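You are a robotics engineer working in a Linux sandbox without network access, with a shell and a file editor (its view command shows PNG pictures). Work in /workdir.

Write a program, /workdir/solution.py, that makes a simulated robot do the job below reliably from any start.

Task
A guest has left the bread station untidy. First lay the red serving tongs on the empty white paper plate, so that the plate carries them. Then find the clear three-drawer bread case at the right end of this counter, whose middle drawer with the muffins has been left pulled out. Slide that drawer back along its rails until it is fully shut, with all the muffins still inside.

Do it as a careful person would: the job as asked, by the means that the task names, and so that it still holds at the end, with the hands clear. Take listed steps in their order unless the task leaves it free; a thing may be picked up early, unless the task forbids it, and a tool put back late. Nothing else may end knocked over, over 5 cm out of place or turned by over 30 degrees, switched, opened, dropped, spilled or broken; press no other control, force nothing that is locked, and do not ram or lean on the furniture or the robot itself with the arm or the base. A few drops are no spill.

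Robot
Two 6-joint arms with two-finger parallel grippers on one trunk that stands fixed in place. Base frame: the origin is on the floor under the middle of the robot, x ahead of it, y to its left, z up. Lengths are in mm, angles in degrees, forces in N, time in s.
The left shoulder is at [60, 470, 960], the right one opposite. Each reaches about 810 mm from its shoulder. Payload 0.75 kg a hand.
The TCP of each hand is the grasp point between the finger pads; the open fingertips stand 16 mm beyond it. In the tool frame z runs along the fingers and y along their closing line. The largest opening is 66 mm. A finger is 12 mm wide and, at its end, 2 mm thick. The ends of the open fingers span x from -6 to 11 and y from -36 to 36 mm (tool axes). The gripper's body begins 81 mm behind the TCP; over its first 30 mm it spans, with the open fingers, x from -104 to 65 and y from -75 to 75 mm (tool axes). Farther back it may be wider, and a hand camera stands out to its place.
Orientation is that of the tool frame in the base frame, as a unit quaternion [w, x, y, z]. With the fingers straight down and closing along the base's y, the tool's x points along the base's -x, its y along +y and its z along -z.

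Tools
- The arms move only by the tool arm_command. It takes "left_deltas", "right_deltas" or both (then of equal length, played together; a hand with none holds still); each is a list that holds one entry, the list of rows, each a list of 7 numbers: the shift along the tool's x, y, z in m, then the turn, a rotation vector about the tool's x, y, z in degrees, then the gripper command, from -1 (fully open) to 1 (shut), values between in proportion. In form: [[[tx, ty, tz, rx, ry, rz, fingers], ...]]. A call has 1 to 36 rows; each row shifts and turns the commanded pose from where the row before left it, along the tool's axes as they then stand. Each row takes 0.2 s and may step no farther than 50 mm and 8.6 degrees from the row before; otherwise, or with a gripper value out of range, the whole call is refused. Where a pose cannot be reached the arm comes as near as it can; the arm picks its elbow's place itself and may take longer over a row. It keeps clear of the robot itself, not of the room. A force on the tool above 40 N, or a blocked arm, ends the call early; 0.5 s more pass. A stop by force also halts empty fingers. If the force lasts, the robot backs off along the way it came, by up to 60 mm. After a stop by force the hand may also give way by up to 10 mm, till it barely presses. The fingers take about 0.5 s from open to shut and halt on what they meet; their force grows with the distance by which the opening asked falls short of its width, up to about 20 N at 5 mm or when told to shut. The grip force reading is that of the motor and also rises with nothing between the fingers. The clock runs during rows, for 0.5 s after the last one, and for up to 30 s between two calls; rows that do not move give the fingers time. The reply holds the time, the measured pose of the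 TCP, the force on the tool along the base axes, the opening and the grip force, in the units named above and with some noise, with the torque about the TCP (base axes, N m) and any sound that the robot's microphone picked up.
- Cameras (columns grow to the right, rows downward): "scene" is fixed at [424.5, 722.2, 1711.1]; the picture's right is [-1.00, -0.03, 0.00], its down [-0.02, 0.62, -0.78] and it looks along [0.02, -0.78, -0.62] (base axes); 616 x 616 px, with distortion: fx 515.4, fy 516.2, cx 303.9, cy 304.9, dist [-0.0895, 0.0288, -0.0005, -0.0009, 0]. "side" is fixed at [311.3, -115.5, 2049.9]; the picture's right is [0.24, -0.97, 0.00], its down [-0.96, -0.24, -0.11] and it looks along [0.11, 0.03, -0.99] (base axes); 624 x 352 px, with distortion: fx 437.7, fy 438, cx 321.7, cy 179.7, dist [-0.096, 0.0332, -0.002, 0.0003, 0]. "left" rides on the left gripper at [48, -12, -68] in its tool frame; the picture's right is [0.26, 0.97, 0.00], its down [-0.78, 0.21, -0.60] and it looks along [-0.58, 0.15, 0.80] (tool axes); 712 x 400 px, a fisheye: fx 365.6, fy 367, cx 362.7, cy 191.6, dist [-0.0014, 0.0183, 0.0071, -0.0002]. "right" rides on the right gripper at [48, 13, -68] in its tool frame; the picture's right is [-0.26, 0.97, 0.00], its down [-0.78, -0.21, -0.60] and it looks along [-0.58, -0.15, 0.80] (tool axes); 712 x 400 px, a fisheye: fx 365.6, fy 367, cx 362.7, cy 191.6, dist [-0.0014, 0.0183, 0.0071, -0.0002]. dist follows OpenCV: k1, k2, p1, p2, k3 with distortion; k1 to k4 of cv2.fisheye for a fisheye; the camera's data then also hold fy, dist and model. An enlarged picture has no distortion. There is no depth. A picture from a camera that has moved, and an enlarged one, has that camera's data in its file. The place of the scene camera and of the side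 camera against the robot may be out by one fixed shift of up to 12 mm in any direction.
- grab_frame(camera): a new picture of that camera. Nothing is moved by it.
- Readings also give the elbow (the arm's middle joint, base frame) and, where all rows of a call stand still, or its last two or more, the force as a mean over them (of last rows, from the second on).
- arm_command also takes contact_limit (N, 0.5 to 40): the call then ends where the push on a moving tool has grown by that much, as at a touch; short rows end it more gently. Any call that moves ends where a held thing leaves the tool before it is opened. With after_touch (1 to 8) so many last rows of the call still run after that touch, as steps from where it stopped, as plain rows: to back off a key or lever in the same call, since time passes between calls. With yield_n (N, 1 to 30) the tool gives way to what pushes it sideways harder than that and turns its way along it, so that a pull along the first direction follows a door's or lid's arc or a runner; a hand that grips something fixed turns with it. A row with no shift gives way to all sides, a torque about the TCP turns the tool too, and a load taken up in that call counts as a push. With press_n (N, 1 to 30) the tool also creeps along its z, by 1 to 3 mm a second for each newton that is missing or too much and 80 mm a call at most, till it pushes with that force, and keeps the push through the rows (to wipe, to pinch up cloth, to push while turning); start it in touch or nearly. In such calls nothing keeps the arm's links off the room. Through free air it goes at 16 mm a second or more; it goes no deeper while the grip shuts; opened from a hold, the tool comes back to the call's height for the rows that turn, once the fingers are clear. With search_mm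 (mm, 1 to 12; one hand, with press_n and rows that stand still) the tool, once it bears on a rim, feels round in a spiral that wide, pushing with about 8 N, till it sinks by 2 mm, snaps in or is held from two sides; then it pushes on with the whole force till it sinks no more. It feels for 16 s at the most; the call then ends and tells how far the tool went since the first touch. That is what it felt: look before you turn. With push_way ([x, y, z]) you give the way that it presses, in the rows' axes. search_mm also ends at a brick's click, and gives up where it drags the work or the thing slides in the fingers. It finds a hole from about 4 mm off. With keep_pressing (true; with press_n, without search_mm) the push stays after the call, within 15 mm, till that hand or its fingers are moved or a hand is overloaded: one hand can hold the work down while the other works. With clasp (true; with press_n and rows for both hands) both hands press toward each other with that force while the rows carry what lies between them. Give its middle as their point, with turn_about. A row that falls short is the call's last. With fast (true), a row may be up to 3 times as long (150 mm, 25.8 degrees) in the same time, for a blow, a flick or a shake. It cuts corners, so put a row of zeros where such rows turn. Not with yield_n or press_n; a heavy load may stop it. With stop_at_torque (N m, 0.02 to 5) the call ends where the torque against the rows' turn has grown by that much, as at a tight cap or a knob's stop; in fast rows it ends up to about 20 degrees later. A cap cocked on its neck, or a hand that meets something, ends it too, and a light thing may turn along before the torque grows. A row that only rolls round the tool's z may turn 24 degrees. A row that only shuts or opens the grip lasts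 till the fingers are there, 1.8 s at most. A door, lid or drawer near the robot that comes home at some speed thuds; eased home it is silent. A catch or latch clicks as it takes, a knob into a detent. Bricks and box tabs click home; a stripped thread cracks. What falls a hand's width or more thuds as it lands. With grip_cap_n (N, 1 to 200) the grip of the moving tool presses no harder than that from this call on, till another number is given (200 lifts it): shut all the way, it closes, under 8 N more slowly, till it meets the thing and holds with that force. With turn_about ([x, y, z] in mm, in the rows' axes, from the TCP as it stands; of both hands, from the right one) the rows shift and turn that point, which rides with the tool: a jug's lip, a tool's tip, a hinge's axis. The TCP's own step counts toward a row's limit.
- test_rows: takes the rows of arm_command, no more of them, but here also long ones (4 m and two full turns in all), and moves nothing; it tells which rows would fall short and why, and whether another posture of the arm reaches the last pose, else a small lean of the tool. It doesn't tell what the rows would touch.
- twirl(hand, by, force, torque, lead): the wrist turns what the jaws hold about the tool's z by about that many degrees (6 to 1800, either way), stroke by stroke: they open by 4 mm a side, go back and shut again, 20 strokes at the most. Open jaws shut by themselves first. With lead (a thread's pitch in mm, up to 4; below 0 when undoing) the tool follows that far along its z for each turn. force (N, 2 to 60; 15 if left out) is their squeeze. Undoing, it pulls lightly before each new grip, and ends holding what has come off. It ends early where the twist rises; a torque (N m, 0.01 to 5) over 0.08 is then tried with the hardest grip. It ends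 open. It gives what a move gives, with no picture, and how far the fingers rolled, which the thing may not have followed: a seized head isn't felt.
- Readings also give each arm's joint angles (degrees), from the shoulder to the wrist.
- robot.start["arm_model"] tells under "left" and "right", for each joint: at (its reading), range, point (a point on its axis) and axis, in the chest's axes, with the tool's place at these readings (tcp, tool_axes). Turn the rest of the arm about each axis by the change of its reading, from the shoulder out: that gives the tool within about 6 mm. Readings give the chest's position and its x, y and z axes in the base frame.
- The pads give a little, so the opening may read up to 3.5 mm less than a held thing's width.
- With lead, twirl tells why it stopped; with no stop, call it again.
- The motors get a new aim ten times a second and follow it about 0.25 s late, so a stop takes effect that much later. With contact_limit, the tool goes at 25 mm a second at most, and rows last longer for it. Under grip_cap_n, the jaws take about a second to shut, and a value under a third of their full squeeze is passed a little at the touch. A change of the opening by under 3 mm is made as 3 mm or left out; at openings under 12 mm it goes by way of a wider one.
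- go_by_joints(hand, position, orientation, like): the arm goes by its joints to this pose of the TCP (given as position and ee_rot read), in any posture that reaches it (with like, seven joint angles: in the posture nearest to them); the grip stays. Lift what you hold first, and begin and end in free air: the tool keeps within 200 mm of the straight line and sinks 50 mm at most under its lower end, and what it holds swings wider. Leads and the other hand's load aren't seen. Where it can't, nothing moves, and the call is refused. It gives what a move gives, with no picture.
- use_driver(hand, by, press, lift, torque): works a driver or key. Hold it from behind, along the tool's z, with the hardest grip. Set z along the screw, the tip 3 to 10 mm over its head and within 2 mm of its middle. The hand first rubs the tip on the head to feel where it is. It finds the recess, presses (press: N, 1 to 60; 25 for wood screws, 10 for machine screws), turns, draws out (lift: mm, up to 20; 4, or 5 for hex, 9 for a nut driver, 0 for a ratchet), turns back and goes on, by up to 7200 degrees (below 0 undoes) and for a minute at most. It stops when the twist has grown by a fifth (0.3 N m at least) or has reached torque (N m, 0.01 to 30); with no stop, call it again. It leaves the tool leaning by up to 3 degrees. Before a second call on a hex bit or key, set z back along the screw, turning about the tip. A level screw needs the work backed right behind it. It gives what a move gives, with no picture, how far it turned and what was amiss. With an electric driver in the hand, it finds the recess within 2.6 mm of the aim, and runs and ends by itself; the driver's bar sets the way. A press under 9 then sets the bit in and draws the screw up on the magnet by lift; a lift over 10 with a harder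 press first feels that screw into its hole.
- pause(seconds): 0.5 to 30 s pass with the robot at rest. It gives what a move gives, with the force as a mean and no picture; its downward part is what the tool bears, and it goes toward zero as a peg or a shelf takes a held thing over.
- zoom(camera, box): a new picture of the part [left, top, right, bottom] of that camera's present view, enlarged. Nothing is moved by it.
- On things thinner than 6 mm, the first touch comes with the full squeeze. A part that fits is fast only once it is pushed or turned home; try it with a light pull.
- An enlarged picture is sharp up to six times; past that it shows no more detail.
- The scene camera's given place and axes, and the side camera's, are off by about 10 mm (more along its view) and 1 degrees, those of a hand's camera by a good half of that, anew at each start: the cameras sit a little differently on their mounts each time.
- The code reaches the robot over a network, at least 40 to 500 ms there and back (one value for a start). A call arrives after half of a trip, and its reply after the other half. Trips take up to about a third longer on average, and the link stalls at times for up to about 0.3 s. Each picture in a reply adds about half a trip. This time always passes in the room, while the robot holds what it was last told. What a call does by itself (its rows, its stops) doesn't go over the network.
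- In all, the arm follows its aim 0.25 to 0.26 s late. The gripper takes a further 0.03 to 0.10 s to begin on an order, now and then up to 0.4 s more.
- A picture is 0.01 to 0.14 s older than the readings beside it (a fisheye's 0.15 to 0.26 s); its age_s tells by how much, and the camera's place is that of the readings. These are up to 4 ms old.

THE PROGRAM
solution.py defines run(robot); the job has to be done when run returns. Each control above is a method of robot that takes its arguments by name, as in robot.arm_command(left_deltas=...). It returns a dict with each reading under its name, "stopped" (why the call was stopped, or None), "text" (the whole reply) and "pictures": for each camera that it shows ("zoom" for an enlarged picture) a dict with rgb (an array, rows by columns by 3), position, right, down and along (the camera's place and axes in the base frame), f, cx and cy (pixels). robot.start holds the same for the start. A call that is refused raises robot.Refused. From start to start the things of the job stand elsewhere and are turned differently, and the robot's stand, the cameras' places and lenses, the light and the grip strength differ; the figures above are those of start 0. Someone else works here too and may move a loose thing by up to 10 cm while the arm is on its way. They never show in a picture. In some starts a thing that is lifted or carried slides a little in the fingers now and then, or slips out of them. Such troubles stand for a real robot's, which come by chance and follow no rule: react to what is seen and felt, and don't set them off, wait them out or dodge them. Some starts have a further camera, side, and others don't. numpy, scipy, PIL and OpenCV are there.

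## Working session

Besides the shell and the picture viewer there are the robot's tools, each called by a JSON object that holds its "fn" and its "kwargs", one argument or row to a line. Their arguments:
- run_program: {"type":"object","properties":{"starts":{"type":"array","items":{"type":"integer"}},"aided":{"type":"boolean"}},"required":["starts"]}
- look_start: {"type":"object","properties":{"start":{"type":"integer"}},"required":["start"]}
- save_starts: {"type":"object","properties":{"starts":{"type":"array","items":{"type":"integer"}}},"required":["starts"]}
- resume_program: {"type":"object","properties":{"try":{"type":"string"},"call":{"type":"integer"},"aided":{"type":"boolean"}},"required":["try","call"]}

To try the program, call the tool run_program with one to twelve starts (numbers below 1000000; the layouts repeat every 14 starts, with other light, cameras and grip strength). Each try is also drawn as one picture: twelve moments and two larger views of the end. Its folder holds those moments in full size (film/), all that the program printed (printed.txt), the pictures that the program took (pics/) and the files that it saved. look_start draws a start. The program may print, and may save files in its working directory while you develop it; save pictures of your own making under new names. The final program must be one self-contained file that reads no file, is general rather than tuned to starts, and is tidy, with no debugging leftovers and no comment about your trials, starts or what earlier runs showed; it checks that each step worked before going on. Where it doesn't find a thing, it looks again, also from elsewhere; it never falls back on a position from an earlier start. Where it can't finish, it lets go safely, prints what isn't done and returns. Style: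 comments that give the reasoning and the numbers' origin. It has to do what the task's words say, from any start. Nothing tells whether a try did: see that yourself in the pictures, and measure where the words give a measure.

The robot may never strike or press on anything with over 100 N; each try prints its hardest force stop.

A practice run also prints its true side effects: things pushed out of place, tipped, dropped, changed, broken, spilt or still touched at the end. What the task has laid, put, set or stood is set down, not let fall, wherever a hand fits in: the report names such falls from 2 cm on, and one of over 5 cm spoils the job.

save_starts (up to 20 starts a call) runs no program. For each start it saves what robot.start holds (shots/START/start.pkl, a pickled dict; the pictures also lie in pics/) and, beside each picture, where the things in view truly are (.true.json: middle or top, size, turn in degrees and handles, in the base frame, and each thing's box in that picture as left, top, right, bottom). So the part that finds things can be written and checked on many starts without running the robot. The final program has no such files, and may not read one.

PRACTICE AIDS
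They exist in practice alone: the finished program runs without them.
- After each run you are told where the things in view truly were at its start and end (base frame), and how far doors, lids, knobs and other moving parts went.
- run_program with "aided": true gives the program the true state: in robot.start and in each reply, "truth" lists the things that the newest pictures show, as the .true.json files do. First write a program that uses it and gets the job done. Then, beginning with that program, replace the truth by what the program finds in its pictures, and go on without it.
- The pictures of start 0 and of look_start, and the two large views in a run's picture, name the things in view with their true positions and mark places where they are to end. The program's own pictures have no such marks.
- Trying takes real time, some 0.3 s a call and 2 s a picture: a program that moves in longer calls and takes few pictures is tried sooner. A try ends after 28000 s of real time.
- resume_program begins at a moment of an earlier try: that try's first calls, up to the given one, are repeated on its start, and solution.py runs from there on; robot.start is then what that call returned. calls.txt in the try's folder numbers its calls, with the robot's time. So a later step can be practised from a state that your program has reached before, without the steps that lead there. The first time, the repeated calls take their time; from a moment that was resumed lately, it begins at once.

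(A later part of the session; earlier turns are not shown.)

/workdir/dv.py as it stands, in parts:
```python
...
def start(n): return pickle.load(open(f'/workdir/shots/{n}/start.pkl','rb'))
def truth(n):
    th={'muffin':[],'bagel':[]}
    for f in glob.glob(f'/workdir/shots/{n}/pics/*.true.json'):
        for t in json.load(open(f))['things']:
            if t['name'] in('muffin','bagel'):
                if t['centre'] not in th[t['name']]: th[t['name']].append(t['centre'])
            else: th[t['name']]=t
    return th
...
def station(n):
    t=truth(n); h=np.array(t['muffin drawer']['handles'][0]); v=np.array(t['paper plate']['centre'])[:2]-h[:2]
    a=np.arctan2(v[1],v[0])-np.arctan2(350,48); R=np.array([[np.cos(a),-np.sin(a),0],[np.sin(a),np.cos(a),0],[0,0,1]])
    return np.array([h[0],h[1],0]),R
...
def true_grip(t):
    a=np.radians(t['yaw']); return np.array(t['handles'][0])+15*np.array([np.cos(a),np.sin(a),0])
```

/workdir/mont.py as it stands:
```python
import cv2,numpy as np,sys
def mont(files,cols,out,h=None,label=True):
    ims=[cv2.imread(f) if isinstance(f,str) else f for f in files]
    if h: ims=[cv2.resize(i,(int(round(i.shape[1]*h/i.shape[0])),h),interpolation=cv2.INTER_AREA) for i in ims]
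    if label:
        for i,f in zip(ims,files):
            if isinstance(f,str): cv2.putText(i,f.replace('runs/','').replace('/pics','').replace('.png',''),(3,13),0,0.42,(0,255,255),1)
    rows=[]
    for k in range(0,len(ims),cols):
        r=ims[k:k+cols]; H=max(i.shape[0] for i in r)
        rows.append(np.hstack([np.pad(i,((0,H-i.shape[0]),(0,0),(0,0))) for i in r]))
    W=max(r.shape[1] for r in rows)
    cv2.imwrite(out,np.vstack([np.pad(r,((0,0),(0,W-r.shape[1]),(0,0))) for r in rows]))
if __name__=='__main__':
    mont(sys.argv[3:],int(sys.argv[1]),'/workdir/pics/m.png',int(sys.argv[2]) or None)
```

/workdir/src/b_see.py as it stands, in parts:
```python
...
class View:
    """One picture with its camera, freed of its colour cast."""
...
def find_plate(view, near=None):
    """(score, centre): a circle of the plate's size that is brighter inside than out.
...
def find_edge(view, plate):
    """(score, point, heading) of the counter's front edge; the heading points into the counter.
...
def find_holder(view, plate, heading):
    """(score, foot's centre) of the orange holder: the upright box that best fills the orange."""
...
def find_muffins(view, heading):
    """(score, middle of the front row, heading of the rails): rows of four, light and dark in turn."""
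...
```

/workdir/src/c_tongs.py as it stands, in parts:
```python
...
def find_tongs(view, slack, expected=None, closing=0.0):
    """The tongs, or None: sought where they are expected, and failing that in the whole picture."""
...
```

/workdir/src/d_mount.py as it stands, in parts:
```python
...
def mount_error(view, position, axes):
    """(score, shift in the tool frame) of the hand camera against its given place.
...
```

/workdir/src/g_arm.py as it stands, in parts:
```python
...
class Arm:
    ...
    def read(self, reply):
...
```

```bash
cd /workdir && for s in 1 3 7; do echo == $s; sed -n '/@@ prepush/,$p' runs/007_start$s/printed.txt | grep -v '^## push' | sed 's/\[.stops so far[^]]*\]//' | cut -c1-150; done
```

```text
== 1
@@ prepush pose [ 436.4 -345.9 1137.7    4.4   64.9   -0.5] lead [ 3.3  0.6  0.9 -0.8 -0.1  1.1] w 0.0
 63 t119 r 4 [ 446.5 -345.8 1138.7] F [-7. -4. -3.] w 0.0  
 64 t121 r 4 [ 457.4 -344.  1139.3] F [-10.  -4.  -5.] w 0.0  
 65 t122 r 4 [ 466.2 -343.7 1140.5] F [-11.  -2.  -5.] w 0.0  
 66 t124 r 4 [ 476.3 -344.2 1140.7] F [-11.  -4.  -3.] w 0.0  
 67 t126 r 4 [ 486.1 -343.8 1141.2] F [-15.  -4.  -4.] w 0.0 D142.4 
 68 t127 r 4 [ 495.8 -343.  1141.5] F [-15.  -4.  -4.] w 0.0 D132.8 
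 69 t129 r 4 [ 506.2 -341.4 1141. ] F [-15.  -4.  -4.] w 0.0 D122.3 
 70 t130 r 4 [ 516.5 -340.  1140.6] F [-13.  -5.  -5.] w 0.0 D111.6 
 71 t132 r 4 [ 527.1 -338.9 1141.4] F [-15.  -6.  -6.] w 0.0 D101.3 
 72 t133 r 4 [ 536.4 -338.4 1141.4] F [-15.  -6.  -6.] w 0.0 D92.5 
 73 t135 r 4 [ 546.1 -337.9 1141.2] F [-16.  -4.  -6.] w 0.0 D82.5 
 74 t136 r 4 [ 555.6 -337.9 1141.9] F [-14.  -4.  -2.] w 0.0 D73.4 
 75 t138 r 4 [ 566.3 -336.9 1141.2] F [-16.  -4.  -2.] w 0.0 D62.5 
 76 t140 r 4 [ 576.9 -336.7 1141.4] F [-17.  -5.  -3.] w 0.0 D51.9 
 77 t141 r 4 [ 586.7 -335.9 1141. ] F [-16.  -4.  -4.] w 0.0 D42.2 
 78 t143 r 4 [ 596.5 -335.6 1141. ] F [-16.  -5.  -5.] w 0.0 D32.4 
 79 t144 r 2 [ 599.6 -335.6 1140.9] F [-16.  -5.  -4.] w 0.0 D29.4 
 80 t145 r 2 [ 602.6 -335.  1140.5] F [-16.  -6.  -5.] w 0.0 D26.6 
 81 t146 r 2 [ 606.  -334.8 1140.3] F [-15.  -5.  -1.] w 0.0 D23.2 
 82 t147 r 2 [ 609.1 -334.4 1140.5] F [-18.  -4.  -4.] w 0.0 D20.1 
 83 t149 r 2 [ 612.4 -334.1 1140.2] F [-15.  -4.  -2.] w 0.0 D16.9 
 84 t150 r 2 [ 615.7 -334.1 1140.8] F [-16.  -5.  -6.] w 0.0 D13.4 
 85 t151 r 2 [ 619.4 -334.9 1141. ] F [-14.  -8.  -5.] w 0.0 D-0.0 ['heard: click']
 86 t152 r 2 [ 621.7 -332.7 1140.7] F [-14.  -4.  -5.] w 0.0  
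 87 t154 r 2 [ 624.7 -333.2 1141. ] F [-15.  -4.  -5.] w 0.0  
 88 t155 r 2 [ 627.6 -332.6 1142.6] F [-14.  -5.  -5.] w 0.0  
 89 t156 r 2 [ 629.6 -333.8 1142. ] F [-22.  -7.  -6.] w 0.0  
 90 t157 r 2 [ 630.1 -333.8 1141.7] F [-28.  -5.  -2.] w 0.0  
 91 t159 r 8 [ 576.6 -336.4 1127.7] F [16.  5.  1.] w 0.0 D0.8 
 92 t164 r 19 [ 298.6 -470.7 1156.5] F [ -8.   0. -10.] w 0.0  
@@ after pose [ 298.6 -470.7 1156.5    0.1    0.5    0.2] lead [ 1.4  0.7  0.5 -0.1 -0.5 -0.2] w 0.0
Done: the tongs lie on the plate and the drawer is shut.
cpu 15
== 3
@@ prepush pose [ 391.1 -402.  1141.1    0.5   65.3    0.1] lead [ 2.4  1.6  3.6 -0.6  0.2  0.8] w 0.0
 61 t97 r 4 [ 400.2 -400.4 1140.8] F [-10.  -2.  -6.] w 0.0  
 62 t99 r 4 [ 410.6 -398.5 1140.7] F [-10.  -2.  -6.] w 0.0  
 63 t100 r 4 [ 419.8 -398.9 1141.5] F [-14.  -1.  -7.] w 0.0 D146.9 
 64 t102 r 4 [ 429.2 -399.1 1141.2] F [-14.  -4.  -6.] w 0.0 D137.4 
 65 t103 r 4 [ 439.3 -399.1 1141.2] F [-14.  -3.  -6.] w 0.0 D127.3 
 66 t104 r 4 [ 449.8 -400.1 1142. ] F [-14.  -1.  -5.] w 0.0 D117.2 
 67 t106 r 4 [ 460.5 -399.4 1141.2] F [-14.  -3.  -5.] w 0.0 D106.4 
 68 t107 r 4 [ 470.  -397.5 1140.9] F [-13.  -2.  -4.] w 0.0 D97.0 
 69 t109 r 4 [ 480.2 -397.9 1141.3] F [-14.  -3.  -3.] w 0.0 D87.1 
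 70 t110 r 4 [ 490.1 -397.9 1140.9] F [-16.  -3.  -5.] w 0.0 D77.4 
 71 t111 r 4 [ 499.9 -398.1 1141. ] F [-15.  -5.  -3.] w 0.0 D67.8 
 72 t113 r 4 [ 509.8 -398.3 1141.3] F [-15.  -2.  -5.] w 0.0 D58.0 
 73 t114 r 4 [ 519.8 -397.7 1140.7] F [-16.  -3.  -4.] w 0.0 D47.9 
 74 t116 r 4 [ 530.  -397.6 1140.9] F [-15.  -4.  -5.] w 0.0 D38.1 
 75 t117 r 4 [ 539.4 -397.5 1141. ] F [-17.  -3.  -4.] w 0.0 D28.6 
 76 t118 r 4 [ 549.7 -396.9 1140.6] F [-16.  -5.  -7.] w 0.0 D18.1 
 77 t120 r 4 [ 561.  -395.8 1139.7] F [-12.  -5.  -7.] w 0.0 D-0.0 ['heard: click']
 78 t121 r 3 [ 564.6 -394.8 1141. ] F [-14.  -3.  -7.] w 0.0  
 79 t122 r 2 [ 566.8 -395.3 1140.7] F [-13.  -4.  -7.] w 0.0  
 80 t123 r 2 [ 568.4 -395.7 1139.9] F [-20.  -5.  -5.] w 0.0  
 81 t124 r 2 [ 568.9 -396.2 1140.2] F [-31.  -4.  -8.] w 0.0  
 82 t126 r 8 [ 513.2 -397.9 1130.9] F [10.  1. -1.] w 0.0  
 83 t130 r 17 [ 298.4 -470.2 1155.8] F [ -9.   2. -13.] w 0.0  
@@ after pose [ 298.4 -470.2 1155.8   -0.1    0.2    0. ] lead [ 1.6  0.2  1.2  0.1 -0.2 -0. ] w 0.0
Done: the tongs lie on the plate and the drawer is shut.
cpu 11
== 7
@@ prepush pose [ 386.9 -530.2 1140.    -4.8   65.1    0.5] lead [ 2.2  0.4  4.   0.9  0.6 -0.6] w 0.0
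282 t516 r 4 [ 396.1 -530.4 1141.6] F [-10.   0.  -7.] w 0.0  
283 t517 r 4 [ 406.8 -529.6 1141.6] F [-9.  1. -7.] w 0.0  
284 t519 r 4 [ 416.2 -531.2 1139.3] F [-10.   0.  -7.] w 0.0  
285 t521 r 4 [ 426.1 -532.4 1141.4] F [-9.  5. -8.] w 0.0  
286 t522 r 4 [ 435.2 -533.7 1142. ] F [-14.   4.  -6.] w 0.0 D143.8 
287 t524 r 4 [ 444.9 -535.  1141.7] F [-15.   3.  -5.] w 0.0 D133.7 
288 t525 r 4 [ 456.6 -536.2 1141.6] F [-14.   4.  -4.] w 0.0 D122.1 
289 t527 r 4 [ 465.8 -536.9 1141. ] F [-14.   2.  -4.] w 0.0 D112.9 
290 t528 r 4 [ 475.4 -537.4 1140.1] F [-16.   1.  -3.] w 0.0 D103.6 
291 t530 r 4 [ 485.4 -538.1 1140. ] F [-15.   2.  -8.] w 0.0 D93.4 
292 t531 r 4 [ 495.6 -538.7 1140.3] F [-16.   2. -11.] w 0.0 D83.0 
293 t533 r 4 [ 504.8 -539.  1140.4] F [-17.   0.  -7.] w 0.0 D73.8 
294 t534 r 4 [ 515.  -538.4 1141. ] F [-16.   0.  -5.] w 0.0 D63.6 
295 t536 r 4 [ 524.3 -539.4 1141. ] F [-16.   3.  -6.] w 0.0 D54.3 
296 t538 r 4 [ 534.5 -540.4 1141. ] F [-16.   3.  -6.] w 0.0 D44.0 
297 t539 r 4 [ 546.4 -541.3 1141.2] F [-18.   4.  -9.] w 0.0 D32.4 
298 t541 r 4 [ 556.5 -542.2 1141.1] F [-17.   3. -10.] w 0.0 D21.9 
299 t542 r 2 [ 559.2 -542.4 1141.1] F [-18.   4.  -7.] w 0.0 D19.4 
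300 t543 r 2 [ 561.5 -542.3 1141. ] F [-18.   3.  -6.] w 0.0 D17.1 
301 t544 r 2 [ 564.3 -542.8 1140.9] F [-17.   5.  -5.] w 0.0 D14.1 
302 t545 r 2 [ 568.3 -544.5 1141.9] F [-18.   4.  -9.] w 0.0 D10.1 
303 t546 r 2 [ 570.1 -544.6 1142.1] F [-18.   2.  -6.] w 0.0 D8.4 
304 t547 r 2 [ 574.3 -544.6 1142.1] F [-17.   4.  -7.] w 0.0 D4.2 
305 t549 r 2 [ 575.7 -544.5 1140.9] F [-17.   1.  -4.] w 0.0 D2.7 
306 t550 r 2 [ 578.7 -544.3 1140.4] F [-22.   3.  -9.] w 0.0 D-0.0 ['heard: click', 'stops so far: 4, the hardest at 40 N']
307 t551 r 2 [ 579.1 -544.6 1140.2] F [-32.   6.  -8.] w 0.0  
308 t553 r 8 [ 526.8 -539.4 1133.8] F [16. -1.  4.] w 0.0  
309 t557 r 17 [ 299.8 -469.4 1157.1] F [-11.  -2. -13.] w 0.0  
@@ after pose [ 299.8 -469.4 1157.1   -0.5    0.2   -0.1] lead [ 0.2 -0.6 -0.1  0.5 -0.2  0.1] w 0.0
Done: the tongs lie on the plate and the drawer is shut.
cpu 58
```

```bash
cd /workdir && python3 - <<'E'
from dv import *
t=truth(0)
for k,v in t.items():
    if k not in('muffin','bagel'): print(k,v)
print(len(t['muffin']),len(t['bagel']))
for n in range(0,40):
    s=start(n); print(n,[ (c,np.round(p['position']).astype(int).tolist(),p['rgb'].shape[:2],round(p['f'])) for c,p in s['pictures'].items() if c in('scene','side')])
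E
```

```text
roll tongs {'name': 'roll tongs', 'centre': [520.0, 246.0, 880.0], 'size': [269.0, 45.0, 30.0], 'yaw': -165.0, 'tilt': 0, 'foot_top_z': [865.0, 895.0], 'handles': [[547.0, 268.0, 880.0]], 'box': [100, 57, 220, 245]}
paper plate {'name': 'paper plate', 'centre': [516.0, -1.0, 873.0], 'size': [216.0, 216.0, 17.0], 'yaw': -91.0, 'tilt': 0, 'foot_top_z': [865.0, 882.0], 'box': [-28, 64, 78, 155]}
muffin drawer {'name': 'muffin drawer', 'centre': [600.0, -353.0, 1096.0], 'handles': [[463.0, -350.0, 1096.0]], 'moves': 'slides', 'axis': [-1.0, 0.02, 0.0], 'now': 150.0, 'shut_open': [0.0, 230.0]}
10 2
0 [('scene', [424, 722, 1711], (616, 616), 515), ('side', [311, -116, 2050], (352, 624), 438)]
1 [('scene', [552, 809, 1590], (616, 616), 577), ('side', [353, -12, 2070], (352, 624), 299)]
2 [('scene', [389, 733, 1720], (616, 616), 576), ('side', [718, 131, 2053], (352, 624), 372)]
3 [('scene', [378, 628, 1856], (616, 616), 506), ('side', [46, 93, 2034], (352, 624), 367)]
4 [('scene', [161, 1044, 1830], (616, 616), 648), ('side', [398, -161, 2057], (352, 624), 432)]
5 [('scene', [160, -573, 1855], (616, 616), 502), ('side', [497, -23, 2098], (352, 624), 338)]
6 [('scene', [356, 1036, 1909], (616, 616), 642), ('side', [84, -45, 2008], (352, 624), 440)]
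7 [('scene', [352, 560, 1976], (616, 616), 623), ('side', [441, -231, 2159], (352, 624), 443)]
8 [('scene', [592, 553, 1871], (616, 616), 511), ('side', [159, 104, 2035], (352, 624), 304)]
9 [('scene', [447, 705, 1723], (616, 616), 459), ('side', [639, 78, 2026], (352, 624), 380)]
10 [('scene', [457, 1024, 1936], (616, 616), 690), ('side', [500, -190, 2082], (352, 624), 391)]
11 [('scene', [412, 682, 1752], (616, 616), 470), ('side', [158, -83, 2026], (352, 624), 443)]
12 [('scene', [350, 583, 1883], (616, 616), 501), ('side', [474, -234, 2048], (352, 624), 307)]
13 [('scene', [306, 622, 1828], (616, 616), 527), ('side', [96, -99, 2009], (352, 624), 428)]
14 [('scene', [557, 551, 1870], (616, 616), 487), ('side', [531, -175, 2044], (352, 624), 284)]
15 [('scene', [173, 514, 1875], (616, 616), 517), ('side', [336, -227, 2037], (352, 624), 350)]
16 [('scene', [385, 683, 1779], (616, 616), 567), ('side', [123, 38, 2010], (352, 624), 443)]
17 [('scene', [469, 718, 1756], (616, 616), 483), ('side', [82, -148, 2039], (352, 624), 443)]
18 [('scene', [423, 702, 1738], (616, 616), 456), ('side', [56, -57, 2007], (352, 624), 440)]
19 [('scene', [188, 556, 1885], (616, 616), 518), ('side', [570, -53, 2088], (352, 624), 443)]
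20 [('scene', [514, 1256, 2272], (616, 616), 755), ('side', [416, -92, 2071], (352, 624), 325)]
21 [('scene', [567, 700, 1845], (616, 616), 519), ('side', [508, 69, 2168], (352, 624), 374)]
22 [('scene', [537, 536, 1895], (616, 616), 544), ('side', [160, -193, 2020], (352, 624), 423)]
23 [('scene', [65, 400, 1897], (616, 616), 473), ('side', [410, -242, 2029], (352, 624), 300)]
24 [('scene', [664, 769, 1627], (616, 616), 567), ('side', [548, 234, 2060], (352, 624), 325)]
25 [('scene', [76, -511, 1831], (616, 616), 529), ('side', [518, 124, 2040], (352, 624), 339)]
26 [('scene', [473, 716, 1763], (616, 616), 525), ('side', [94, -48, 2012], (352, 624), 442)]
27 [('scene', [542, 644, 1811], (616, 616), 471), ('side', [538, -72, 2072], (352, 624), 443)]
28 [('scene', [497, 1036, 1872], (616, 616), 702), ('side', [94, -129, 1989], (352, 624), 443)]
29 [('scene', [248, 560, 1865], (616, 616), 517), ('side', [95, -19, 2007], (352, 624), 366)]
30 [('scene', [582, 774, 1668], (616, 616), 601), ('side', [465, -121, 2082], (352, 624), 443)]
31 [('scene', [406, 1007, 1962], (616, 616), 645), ('side', [611, 144, 2054], (352, 624), 359)]
32 [('scene', [523, 567, 1858], (616, 616), 456), ('side', [348, -191, 2050], (352, 624), 324)]
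33 [('scene', [-119, -590, 2168], (616, 616), 675), ('side', [566, 250, 2058], (352, 624), 322)]
34 [('scene', [177, -511, 1871], (616, 616), 537), ('side', [390, 75, 2074], (352, 624), 289)]
35 [('scene', [253, 943, 2091], (616, 616), 755), ('side', [155, -335, 2093], (352, 624), 443)]
36 [('scene', [491, 752, 1684], (616, 616), 535), ('side', [60, -52, 2005], (352, 624), 435)]
37 [('scene', [599, 546, 1851], (616, 616), 497), ('side', [300, -164, 2041], (352, 624), 316)]
38 [('scene', [537, 521, 1928], (616, 616), 517), ('side', [52, 98, 2029], (352, 624), 389)]
39 [('scene', [531, 572, 1841], (616, 616), 489), ('side', [416, -198, 2034], (352, 624), 295)]
```

```bash
cd /workdir && for s in 3 5; do echo == $s; sed -n '/@@ bottom/,/@@ opened/p' runs/007_start$s/printed.txt | sed 's/\[.stops so far[^]]*\]//' | cut -c1-170; done
```

```text
== 3
@@ bottom pose [433.9 277.4 884.7 -35.6  33.   -0. ] lead [-2.8 -0.6 -4.4  0.1 -0.3 -0.6] w 65.9
 18 t32 l 4 [434.1 277.2 883.9] F [-5.  2.  3.] w 11.1 T[409, 280, 877] y-44 t2 f859 
@@ gripped pose [434.1 277.2 883.9 -36.   33.    0.1] lead [-3.  -0.4 -3.6  0.5 -0.3 -0.7] w 11.1
 19 pic left 
 20 t34 l 7 [427.9 279.5 908.3] F [  1.  -2. -13.] w 11.1 T[403, 282, 901] y-44 t2 f883 
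 21 t36 l 4 [434.4 277.2 928.7] F [  2.  -2. -10.] w 11.1 T[409, 280, 921] y-44 t4 f899 
@@ lifted pose [434.4 277.2 928.7 -35.5  32.6  -0.2] lead [ 2.9 -2.7 17.2 -0.4  2.5  0.3] w 11.1
 22 pic left 
 23 pic scene T[409, 280, 921] y-44 t4 f900
## tie (0.90 0.80 -1.25) [-19.5   4.9   0. ] 0.96 [0. 0. 0.]
## carry [left plate=True cost 1.03 margin 14 grip [434.4 277.2 883.7 -35.5  32.6] end [472.5 -53.1 899.  -60.   32.6]]
 24 t38 l 5 [440.4 240.2 943.9] F [-14.   7.  -4.] w 11.1 T[416, 245, 935] y-48 t6 f910 
 25 t40 l 5 [443.6 200.4 928.8] F [-14.   8.  -2.] w 11.1 T[419, 207, 921] y-52 t4 f899 
 26 t41 l 5 [449.3 160.8 928.2] F [-13.  11.  -4.] w 11.1 T[425, 168, 920] y-56 t3 f899 
 27 t43 l 5 [451.3 123.9 929. ] F [-13.  11.  -3.] w 11.1 T[428, 133, 921] y-60 t3 f901 
 28 t44 l 5 [457.2  83.5 929. ] F [-14.  13.  -3.] w 11.1 T[435, 95, 921] y-64 t4 f900 
 29 t46 l 5 [461.2  47.4 928.9] F [-16.  15.  -4.] w 11.1 T[440, 60, 921] y-68 t4 f900 
 30 t47 l 4 [465.4  12.6 929. ] F [-16.  17.  -3.] w 11.1 T[444, 25, 921] y-68 t4 f900 
 31 t49 l 4 [469.7 -20.7 928.5] F [-18.  21.  -4.] w 11.1 T[448, -8, 921] y-68 t3 f901 
 32 t50 l 4 [472.2 -52.7 929.9] F [-21.  25.  -6.] w 11.1 T[450, -40, 922] y-68 t4 f901 
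 33 t51 l 2 [473.2 -54.  930.5] F [-21.  25.  -5.] w 11.1 T[451, -41, 923] y-68 t4 f901 
@@ carried pose [473.2 -54.  930.5 -60.1  32.8   0.2] lead [-2.4 -3.4  8.3  0.3  1.  -0.7] w 11.1
 34 pic left 
 35 pic scene 
## tie (0.92 0.79 0.02) [-27.8   6.1   0. ] 0.90 [-2.  2.  0.]
## carry [left plate=True cost 0.76 margin 10 grip [473.2 -54.  885.5 -60.1  32.6] end [462.2 -49.9 899.  -70.   32.6]]
 36 t53 l 2 [473.2 -54.3 930.4] F [-21.  27.  -5.] w 11.1 T[451, -42, 923] y-68 t3 f902 
 37 t54 l 4 [461.  -53.7 914.3] F [ 15. -19.  -1.] w 11.1 T[442, -37, 907] y-78 t3 f887 
 38 t55 l 3 [461.3 -49.1 917.9] F [ 20. -23.  -4.] w 11.1 T[442, -32, 911] y-78 t2 f892 
 39 t56 l 2 [462.7 -48.4 924.5] F [ 24. -28.  -0.] w 11.1 T[444, -32, 917] y-78 t3 f896 
@@ carried pose [462.7 -48.4 924.5 -70.1  32.5   0.1] lead [-0.7 -1.7 35.5 -0.4  3.4  0.8] w 11.1
 40 pic left 
 41 pic scene 
## tie (0.88 0.42 -3.11) [-23.3   2.2   0. ] 0.90 [2. 0. 0.]
## carry [left plate=True cost 0.61 margin 15 grip [462.7 -48.4 879.5 -70.1  32.6] end [468.7 -53.8 899.  -70.   32.6]]
 42 t60 l 4 [463.1 -47.4 913.3] F [ 22. -25.   0.] w 11.1 T[444, -31, 906] y-78 t4 f885 
 43 t61 l 2 [462.6 -47.2 910.4] F [ 20. -23.  -0.] w 11.1 T[443, -31, 903] y-78 t4 f881 
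 44 t62 l 2 [462.6 -47.2 907.5] F [ 21. -24.   0.] w 11.1 T[443, -31, 900] y-78 t4 f879 P[460, -46, 878] 
 45 t63 l 2 [462.9 -47.6 907. ] F [ 20. -21.   0.] w 11.1 T[444, -31, 900] y-78 t3 f879 P[460, -46, 877] 
 46 t64 l 2 [463.1 -47.7 905.6] F [ 16. -20.   0.] w 11.1 T[444, -32, 899] y-78 t2 f880 P[460, -46, 876] 
 47 t65 l 2 [462.2 -47.  904.6] F [-1.  1. -7.] w 11.1 T[443, -31, 898] y-78 t1 f881 P[459, -45, 875] 
@@ down pose [462.2 -47.  904.6 -70.1  32.9   0.2] lead [-0.2 -3.1 31.2 -0.3  2.9  0.7] w 11.1
 48 pic left 
 49 t67 l 4 [461.9 -46.2 904.7] F [-1.  2. -6.] w 22.8 T[447, -30, 899] y-75 t1 f881 P[459, -45, 873] 
 50 t69 l 4 [462.3 -46.6 904.8] F [ 10. -11.  -4.] w 35.6 T[452, -30, 899] y-72 t1 f881 
 51 t71 l 4 [462.5 -46.7 904.8] F [ 8. -8. -5.] w 65.5 T[456, -29, 897] y-70 t0 f882 
@@ opened pose [462.5 -46.7 904.8 -70.1  32.7   0.5] lead [-0.5 -3.4 31.  -0.3  3.1  0.4] w 65.5
== 5
@@ bottom pose [ 539.2  187.9  877.9 -100.    37.    -0.3] lead [-2.6 -2.  -0.1 -0.1  0.5  0.1] w 65.9
 23 t54 l 4 [539.3 187.5 877.2] F [-10.   2.   2.] w 11.8 T[555, 176, 880] y75 t0 f865 
@@ gripped pose [ 539.3  187.5  877.2 -100.    36.9   -0.2] lead [-2.7 -1.6  0.6 -0.1  0.6  0.1] w 11.8
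 24 pic left 
 25 t57 l 7 [534.6 188.8 893.2] F [  2.  -0. -10.] w 11.8 T[550, 177, 896] y74 t3 f880 
 26 t59 l 5 [540.7 185.4 923.1] F [ 2. -0. -9.] w 11.8 T[555, 174, 927] y74 t0 f911 
@@ lifted pose [ 540.7  185.4  923.1 -100.    36.8   -0. ] lead [ 0.6 -0.8 28.7 -2.1  0.9  3.7] w 11.8
 27 pic left T[555, 174, 927] y74 t0 f912
 28 pic scene 
## tie (0.89 0.49 2.07) [ -0.2 -40.2   0. ] 0.91 [-2.  0.  0.]
## carry [left plate=True cost 2.70 margin 2 grip [ 540.7  185.4  878.1 -100.    36.8] end [511.8 -62.2 899.  -50.   36.8]]
 29 t64 l 4 [537.8 157.7 929.6] F [26. -9. -2.] w 11.8 T[554, 148, 933] y80 t0 f918 
 30 t66 l 5 [536.  128.1 927.6] F [ 24. -11.  -2.] w 11.8 T[554, 120, 931] y86 t1 f915 
 31 t68 l 4 [530.4  98.4 928.1] F [ 22. -11.  -3.] w 11.8 T[549, 92, 930] y92 t1 f914 
 32 t70 l 5 [524.1  67.5 933.3] F [-3.  3. -4.] w 11.8 T[543, 63, 935] y98 t2 f918 
 33 t72 l 5 [522.8  33.8 945.9] F [-18.  15.  -3.] w 11.8 T[543, 31, 947] y105 t1 f931 
 34 t74 l 5 [520.9   1.9 928.4] F [-17.  16.  -1.] w 11.8 T[541, 2, 928] y111 t3 f911 
 35 t76 l 5 [516.2 -29.8 929.3] F [-21.  23.  -5.] w 11.8 T[536, -29, 928] y117 t4 f910 
 36 t78 l 5 [512.3 -62.7 929.6] F [-25.  29.  -6.] w 11.8 T[531, -60, 927] y123 t4 f908 
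 37 t80 l 2 [510.8 -63.4 929.6] F [-23.  28.  -4.] w 11.8 T[530, -61, 927] y123 t5 f907 
@@ carried pose [510.8 -63.4 929.6 -50.   36.7  -0.1] lead [-0.7 -0.7 10.4  0.6  1.1 -1. ] w 11.8
 38 pic left 
 39 pic scene 
## tie (0.91 0.75 -2.75) [ 10.8 -23.9   0. ] 0.77 [  6. -10.   0.]
## carry [left plate=True cost 3.20 margin -5 grip [510.8 -63.4 884.6 -50.   36.8] end [528.8 -55.9 899.  -50.   36.8]]
 40 t85 l 2 [510.8 -63.4 929.6] F [-23.  28.  -6.] w 11.8 T[530, -61, 927] y123 t5 f908 
 41 t86 l 3 [528.3 -56.3 930.7] F [-24.  26.  -6.] w 11.8 T[547, -54, 928] y123 t5 f909 
 42 t88 l 2 [529.3 -56.9 927.7] F [ 10. -10.   4.] w 11.8 T[548, -54, 925] y123 t5 f907 
@@ carried pose [529.3 -56.9 927.7 -49.8  37.   -0.2] lead [-0.7  0.7 12.4  0.3  1.2 -0.5] w 11.8
 43 pic left 
 44 pic scene 
## tie (0.90 0.82 -1.53) [  8.6 -24.7   0. ] 0.71 [0. 2. 0.]
## carry [left plate=True cost 3.06 margin -2 grip [529.3 -56.9 882.7 -49.8  36.8] end [526.6 -54.7 899.  -50.   36.8]]
 45 t94 l 4 [528.3 -54.8 905.8] F [ 16. -18.   3.] w 11.8 T[548, -52, 903] y123 t5 f883 
 46 t95 l 2 [527.8 -54.9 901.3] F [ 2. -2. -1.] w 11.8 T[547, -52, 899] y123 t5 f879 
 47 t96 l 2 [528.3 -55.4 900.9] F [ 14. -15.   2.] w 11.8 T[548, -52, 898] y123 t5 f879 
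 48 t98 l 2 [528.6 -54.8 895.9] F [ 16. -19.   3.] w 11.8 T[548, -52, 893] y123 t5 f874 P[522, -40, 875] 
 49 t99 l 2 [529.1 -55.2 894.9] F [ 17. -20.   6.] w 11.8 T[549, -52, 893] y123 t4 f875 P[523, -41, 873] 
 50 t101 l 2 [529.3 -55.4 895. ] F [ 14. -15.   5.] w 11.8  
 51 t102 l 2 [529.3 -55.5 894.8] F [-4.  5. -2.] w 11.8 T[549, -53, 892] y123 t4 f875 
@@ down pose [529.3 -55.5 894.8 -50.   37.   -0.2] lead [-0.7 -0.7 18.4  0.5  1.2 -0.4] w 11.8
 52 pic left 
 53 t105 l 4 [528.9 -54.  894.5] F [-5.  5. -3.] w 24.2 T[544, -54, 893] y127 t2 f875 P[523, -40, 873] 
 54 t107 l 4 [528.2 -53.8 891.9] F [-10.  10.   0.] w 36.7 T[538, -56, 893] y131 t2 f875 P[527, -35, 873] 
 55 t109 l 4 [528.1 -53.8 891.9] F [ 8. -8.  0.] w 65.7 T[537, -57, 893] y132 t2 f875 
@@ opened pose [528.1 -53.8 891.9 -49.6  36.2  -0.1] lead [ 0.5 -2.4 21.3  0.1  2.  -0.6] w 65.7
```

```bash
cd /workdir && cut -c1-330 runs/007_start2/printed.txt; for s in 1 3 4 5; do echo == $s; grep -E '^## (hand|tie|survey|off)|^Try|^Not' runs/007_start$s/printed.txt | cut -c1-150; done
```

```text
  1 t5 l 22 [  59.3  714.  1151.4] F [1. 8. 7.] w 66.0 T[624, 198, 880] y174 t0 f865 P[564, 3, 873] D150.0 
  2 pic scene 
## survey scene 0.91 0.79 0.84 0.83 (0.97 1.00)
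  3 t15 l 32 [ 272.3  360.1 1156.2] F [-4.  3. -4.] w 66.0  
  4 t19 l 16 [514.8 232.7 996.4] F [-13.  10.  -2.] w 66.0  
  5 pic left 
## hand 0 1.00 0.53 [623.  178.3 887.8] 171.64 [-4.   1.5  0.1] (0.81 [-0.7  5.3 -3.4])
  6 pic scene 
## tie (0.97 0.89 1.62) [ 10.6 -42.8   0. ] 0.97 [2. 0. 0.]
## plan [left plate=True cost 7.51 margin -13 grip [623.  178.3 892.8  -8.4  37. ] end [576.6 -22.8 899.  -40.   37. ]] [left plate=True cost 7.51 margin -13 grip [623.  178.3 892.8  -8.4  37. ] end [576.6 -22.8 899.  -40.   37. ]]
Not done: the tongs aren't on the plate and the drawer isn't shut, because the tongs lie where no arm has room to take them to the plate.
cpu 8
== 1
## survey scene 0.77 0.85 0.90 0.75 (0.97 1.00)
## hand 0 0.98 0.63 [514.  201.2 882.7] 23.81 [ 0.2 -1.3  0. ] (0.79 [ 0.6 -3.1  3.1])
## tie (0.97 1.00 0.81) [ -4.5 -20.2   0. ] 0.94 [-2.  2.  0.]
## hand 0 0.99 0.68 [513.7 199.8 883. ] 23.92 [ 1.3 -1.6  0. ] (0.79 [ 0.6 -3.1  3.1])
## hand 1 0.99 0.55 [511.6 199.4 884. ] 23.77 [ 1.  -0.4  0. ] (0.79 [ 0.6 -3.1  3.1])
## hand 2 0.99 0.53 [510.7 199.1 884.8] 24.21 [ 0.  1. -0.] (0.79 [ 0.6 -3.1  3.1])
## tie (0.94 0.63 1.74) [ -1.3 -21.5   0. ] 0.96 [0. 2. 0.]
## tie (0.92 0.80 -0.59) [ -8.  -30.1   0. ] 0.79 [0. 4. 0.]
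## survey scene 0.62 0.85 0.90 0.76 (0.95 1.00)
## survey side 0.85 0.95 0.68 0.78 (0.82 0.98)
## off 18.42
== 3
## survey scene 0.83 0.96 0.81 0.88 (0.96 1.00)
## hand 0 0.96 0.58 [430.3 279.9 875.3] -35.42 [ 0.3  0.4 -0. ] (0.83 [-5.   2.5  0.3])
## tie (0.96 0.78 -0.92) [-25.5  11.    0. ] 0.96 [0. 2. 0.]
## hand 1 0.99 0.59 [428.3 280.3 879. ] -35.48 [ 0.5  1.8 -0. ] (0.83 [-5.   2.5  0.3])
## hand 2 0.99 0.60 [428.  280.5 880.2] -35.40 [ 0.1  2.1 -0. ] (0.83 [-5.   2.5  0.3])
## tie (0.90 0.80 -1.25) [-19.5   4.9   0. ] 0.96 [0. 0. 0.]
## tie (0.92 0.79 0.02) [-27.8   6.1   0. ] 0.90 [-2.  2.  0.]
## tie (0.88 0.42 -3.11) [-23.3   2.2   0. ] 0.90 [2. 0. 0.]
## survey scene 0.68 0.99 0.82 0.88 (0.94 1.00)
## off 5.17
== 4
## survey scene 0.87 0.99 0.83 0.77 (0.97 1.00)
## hand 0 0.99 0.74 [502.  283.4 883.9] -109.54 [ 4.5  0.9 -0. ] (0.78 [0.  1.2 5.7])
## tie (0.98 0.57 1.90) [  5.2 -14.6   0. ] 0.92 [2. 2. 0.]
## hand 1 0.99 0.63 [502.4 285.1 883.7] -109.22 [ 5.3  1.5 -0.1] (0.78 [0.  1.2 5.7])
## hand 2 0.99 0.58 [501.8 286.1 883.3] -109.04 [ 3.5  1.1 -0. ] (0.78 [0.  1.2 5.7])
## tie (0.96 0.58 1.70) [  2.  -14.8   0. ] 0.91 [0. 0. 0.]
## tie (0.92 0.34 1.02) [  6.3 -22.2   0. ] 0.92 [ 0. -2.  0.]
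## survey scene 0.74 0.99 0.83 0.78 (0.90 1.00)
## off 5.33
== 5
## survey scene 0.87 0.78 0.49 0.88 (0.83 0.71)
## hand 0 0.99 0.48 [484.5 226.2 866.8] 63.48 [ 2.8 -4.1  0.1] (0.50 [0. 0. 0.])
## tie (0.90 0.84 1.26) [ -3.  -30.2   0. ] 0.92 [ 2. -2.  0.]
## hand 1 0.98 0.50 [538.5 191.2 872.5] 80.17 [ 8.4 -5.1  0.4] (0.50 [0. 0. 0.])
## tie (0.93 0.99 1.34) [ -0.7 -34.7   0. ] 0.92 [0. 0. 0.]
## hand 0 0.99 0.48 [536.1 183.5 863.2] 80.54 [ 3.3 -5.2  0.2] (0.50 [0. 0. 0.])
## hand 1 0.99 0.43 [537.9 190.  872.8] 80.04 [ 3.3 -4.4  0.1] (0.50 [0. 0. 0.])
## hand 2 1.00 0.43 [538.7 188.9 875.4] 79.69 [ 3.9 -4.2  0.1] (0.50 [0. 0. 0.])
## tie (0.89 0.49 2.07) [ -0.2 -40.2   0. ] 0.91 [-2.  0.  0.]
## tie (0.91 0.75 -2.75) [ 10.8 -23.9   0. ] 0.77 [  6. -10.   0.]
## tie (0.90 0.82 -1.53) [  8.6 -24.7   0. ] 0.71 [0. 2. 0.]
## survey scene 0.62 0.79 0.49 0.88 (0.93 1.00)
## survey side 0.85 0.94 0.66 0.77 None
Not done: the tongs aren't on the plate and the drawer isn't shut, because no camera shows the plate, the tongs and the drawer.
```

```bash
cd /workdir && cat t11.py t12.py t10.py
```

```text
from dv import *
import time,sys
exec(''.join(open(f).read() for f in sorted(glob.glob('src/[a-f]_*.py'))))
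np.set_printoptions(precision=0,suppress=True,linewidth=200)
def true_station(n):
    T=truth(n); o,R=station(n); hd=np.degrees(np.arctan2(R[1,0],R[0,0])); f=lambda *p:o+R@np.array(p,float)
    st=Station('scene',f(-63,350,865),hd,f(48,350,882),f(218,300,865),f(88,0,1123),np.zeros(3))
    return st,Tongs(true_grip(T['roll tongs']),turned(T['roll tongs']['yaw']))
if __name__=='__main__':
  rng=np.random.default_rng(0)
  for n in range(14):
    st,t=true_station(n); t0=time.time(); L=plan_leg(st,t)
    m,via=best_way(L.side,raised(L.grip,45),carried(L.end),st)
    print(n,L.side,L.onto_plate,'cost %.2f margin %.0f'%(L.cost,L.margin),L.grip,via,L.end,'g %.0f w %.0f e %.0f'%(grip_room(L.side,L.grip,st),m,grip_room(L.side,L.end,st,True)),'%.1fs'%(time.time()-t0))
    if not L.onto_plate:
        t=Tongs(L.end[:3]-4*UP,turned(L.end[3])); L=plan_leg(st,t)
        print('   ->',L.side,L.onto_plate,'cost %.2f margin %.0f'%(L.cost,L.margin),L.grip,L.end)
exec(open('t11.py').read().split("if __name__")[0])
src=open('src/f_plan.py').read()
i=src.index('def room('); j=src.index('def worry')
exec(src[i:j].replace('def room(','def room2(').replace('return np.min(margins, axis=0)','return np.array(margins).T'))
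print('reach bendlo bendhi q4 q6 dh [edge] toast holder case drawer handle')
for n in map(int,sys.argv[1:]):
    st,t=true_station(n); L=plan_leg(st,t); print(n,truth(n)['roll tongs'])
    a,b=raised(L.grip,45),carried(L.end); m,via=best_way(L.side,a,b,st)
    W=np.concatenate([np.linspace(a,via,4),np.linspace(via,b,4)[1:]])
    print(np.hstack([W,room2(L.side,W,st,True)]))
    for g in (L.grip,L.end):
        way=[above(g,h) for h in (0,)+LOOK_HEIGHTS]; s0=tucked(L.side,bearing(L.side,way[-1])); way+=[way[-1]+k*(s0-way[-1]) for k in(.2,.4,.7)]
        W=np.array(way); print(np.hstack([W,room2(L.side,W,st)]))
from dv import *
import sys
exec(''.join(open('src/'+f).read() for f in('a_head.py','b_see.py')))
np.set_printoptions(precision=0,suppress=True,linewidth=200)
res={h:[] for h in (180,200,220)}
mu=[]
for n in range(0,40):
    if n==4: continue
    s=start(n); T=truth(n); o,R=station(n)
    v=View(s['pictures']['scene']); sc,p=find_plate(v); e=p-T['paper plate']['centre']; e[2]=0
    _,ep,hd=find_edge(v,p)
    for h in res:
        HOLDER_TOP_Z=865.+h
        k,f=find_holder(v,p,hd); res[h].append([k*100,*(R.T@(f-e-o))[:2],np.sign(v.origin[1])])
    k,m,a=find_muffins(v,hd); mu.append([k*100,*(R.T@(m-e-o))[:2],a-np.degrees(np.arctan2(R[1,0],R[0,0])),(m-ep)@unit(hd)])
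for h in res:
    a=np.array(res[h])
    for sg in (1,-1): b=a[a[:,3]==sg]; print(h,sg,len(b),b.mean(0),b.std(0),b.min(0),b.max(0))
a=np.array(mu); print(a.mean(0),a.std(0),a.min(0),a.max(0))
```

```bash
cd /workdir && cat > t14.py <<'E'
from dv import *
import time,sys
exec(''.join(open(f).read() for f in sorted(glob.glob('src/[a-d]_*.py'))))
np.set_printoptions(precision=0,suppress=True,linewidth=200)
for n in range(0,14):
    s=start(n); T=truth(n); o,R=station(n); hd=np.degrees(np.arctan2(R[1,0],R[0,0]))
    for c in('left','right'):
        v=View(s['pictures'][c]); P=np.array(T['paper plate']['centre'])
        sc,p=find_plate(v); es,ep,h=find_edge(v,P); hs,f=find_holder(v,P,hd); ms,m,a=find_muffins(v,hd)
        w,x,y,z=s[c+'_ee_rot']; me=mount_error(v,np.array(s[c+'_position']),Rotation.from_quat([x,y,z,w]).as_matrix())
        t=find_tongs(v,(30,15,4,8)) if c=='left' else None
        print(n,c,'plate %.2f'%sc,(p-P)[:2],'edge %.2f'%es,round((R.T@(ep-o))[0]+63),round(h-hd),'holder %.2f'%hs,(R.T@(f-o))[:2]-[218,300],'muf %.2f'%ms,(R.T@(m-o))[:2]-[88,0],'mount %.2f'%me[0],np.round(me[1],1),t and ('%.2f %.2f'%(t.match,t.seen),t.place-true_grip(T['roll tongs'])))
E
python3 t14.py; python3 mont.py 3 300 shots/2/pics/000_left.png shots/2/pics/000_right.png shots/5/pics/000_left.png shots/5/pics/000_right.png shots/9/pics/000_left.png shots/9/pics/000_right.png
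```

```text
0 left plate 0.30 [-48. 561.] edge 0.48 26 7 holder 0.01 [-456.  447.] muf 0.03 [-105. 1120.] mount 0.82 [ 1. -3. -3.] ('0.99 0.43', array([ 17.,  14., -23.]))
0 right plate 0.43 [ -22. -525.] edge 0.43 -54 5 holder 0.00 [-473. -854.] muf 0.11 [ -45. -165.] mount 0.86 [-1.  0. -0.] None
1 left plate 0.38 [-62. 307.] edge 0.51 1 0 holder 0.00 [-446.  408.] muf 0.03 [ -17. 1092.] mount 0.87 [ 1. -3.  3.] ('0.96 0.37', array([ 16.,   5., -14.]))
1 right plate 0.39 [  28. -531.] edge 0.38 37 -4 holder 0.01 [-273. -597.] muf 0.04 [ -91. -204.] mount 0.81 [-2. -3.  5.] None
2 left plate 0.32 [-308.  575.] edge 0.39 -5 -1 holder 0.06 [-539.  387.] muf 0.06 [-311. 1141.] mount 0.70 [-1.  5. -3.] None
2 right plate 0.42 [ -34. -469.] edge 0.38 -25 1 holder 0.02 [-525. -580.] muf 0.08 [-148. -191.] mount 0.79 [ 3.  1. -9.] None
3 left plate 0.35 [332. 366.] edge 0.33 3 2 holder 0.00 [-324.  500.] muf 0.01 [  18. 1170.] mount 0.86 [-5.  3.  1.] ('0.95 0.42', array([-3., -4., -4.]))
3 right plate 0.44 [   4. -474.] edge 0.47 7 0 holder 0.00 [-430. -804.] muf 0.16 [ -8. -82.] mount 0.85 [-3. -2. -0.] None
4 left plate 0.33 [-25. 201.] edge 0.49 -25 -3 holder 0.00 [-476.  659.] muf 0.02 [ -44. 1030.] mount 0.82 [0. 1. 6.] ('0.97 0.60', array([  1., -19.,   6.]))
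4 right plate 0.49 [ -43. -461.] edge 0.15 -50 5 holder 0.00 [-427. -562.] muf 0.19 [ -23. -159.] mount 0.79 [ 1. -1.  4.] None
5 left plate 0.33 [-82. 348.] edge 0.46 -19 -1 holder 0.00 [-461.  703.] muf 0.01 [ -26. 1134.] mount 0.83 [1. 1. 5.] ('0.96 0.78', array([  5.,  19., -22.]))
5 right plate 0.43 [  -6. -496.] edge 0.48 -35 2 holder 0.00 [-533. -793.] muf 0.11 [-153.   -3.] mount 0.70 [1. 2. 1.] None
6 left plate 0.40 [286. 354.] edge 0.51 -21 -1 holder 0.00 [-192.  511.] muf 0.00 [-256.  862.] mount 0.82 [-1.  1. -2.] ('0.96 0.68', array([ -6.,  -9., -12.]))
6 right plate 0.42 [  28. -494.] edge 0.41 -21 0 holder 0.00 [-520. -484.] muf 0.07 [-132. -185.] mount 0.83 [-6. -3.  7.] None
7 left plate 0.32 [ 12. 332.] edge 0.30 31 5 holder 0.00 [-502.  539.] muf 0.08 [-126. 1116.] mount 0.85 [ 3. -4. -8.] None
7 right plate 0.30 [ 4. 14.] edge 0.62 -3 -1 holder 0.01 [-423. -442.] muf 0.23 [-28.   6.] mount 0.83 [-2. -3. -5.] None
8 left plate 0.30 [300. 326.] edge 0.47 -1 2 holder 0.00 [-459.  440.] muf 0.00 [ 12. 957.] mount 0.87 [ 3. -1. -8.] ('0.98 0.47', array([ 11., -23., -14.]))
8 right plate 0.46 [ -22. -472.] edge 0.33 -44 5 holder 0.00 [-455. -826.] muf 0.15 [ -31. -147.] mount 0.79 [-2. -5.  2.] None
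9 left plate 0.34 [-16. 257.] edge 0.53 3 2 holder 0.05 [-375.  389.] muf 0.01 [ -52. 1051.] mount 0.79 [-0.  2. -2.] None
9 right plate 0.57 [ -22. -501.] edge 0.39 -23 1 holder 0.01 [-450. -654.] muf 0.08 [-1. 99.] mount 0.83 [ 7.  0. -1.] None
10 left plate 0.34 [ 33. 645.] edge 0.44 -21 -1 holder 0.00 [-502.  460.] muf 0.06 [-151. 1075.] mount 0.79 [ 1.  1. -6.] None
10 right plate 0.47 [ -81. -465.] edge 0.48 -13 -2 holder 0.00 [-406. -537.] muf 0.29 [-26.   4.] mount 0.85 [-3. -3.  1.] None
11 left plate 0.36 [321. 610.] edge 0.53 19 4 holder 0.02 [-321.  528.] muf 0.02 [-155. 1030.] mount 0.86 [-7.  2.  8.] ('0.96 0.68', array([13., 13., -2.]))
11 right plate 0.53 [  19. -508.] edge 0.38 -9 1 holder 0.00 [-501. -869.] muf 0.07 [  3. -92.] mount 0.85 [ 7.  1. -8.] None
12 left plate 0.34 [324. 377.] edge 0.50 -9 -2 holder 0.00 [-426.  464.] muf 0.04 [ 33. 964.] mount 0.84 [-2. -2.  2.] None
12 right plate 0.45 [  44. -495.] edge 0.38 -27 0 holder 0.03 [-527. -334.] muf 0.07 [-152.    4.] mount 0.77 [-4. -4.  1.] None
13 left plate 0.26 [229. 317.] edge 0.49 -7 0 holder 0.00 [-497.  608.] muf 0.04 [ -95. 1027.] mount 0.83 [-2.  0.  2.] ('0.90 0.41', array([ 14., -29.,  -8.]))
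13 right plate 0.39 [ -27. -483.] edge 0.45 -31 2 holder 0.02 [-500. -456.] muf 0.09 [-134. -173.] mount 0.84 [-4. -5.  5.] None
```

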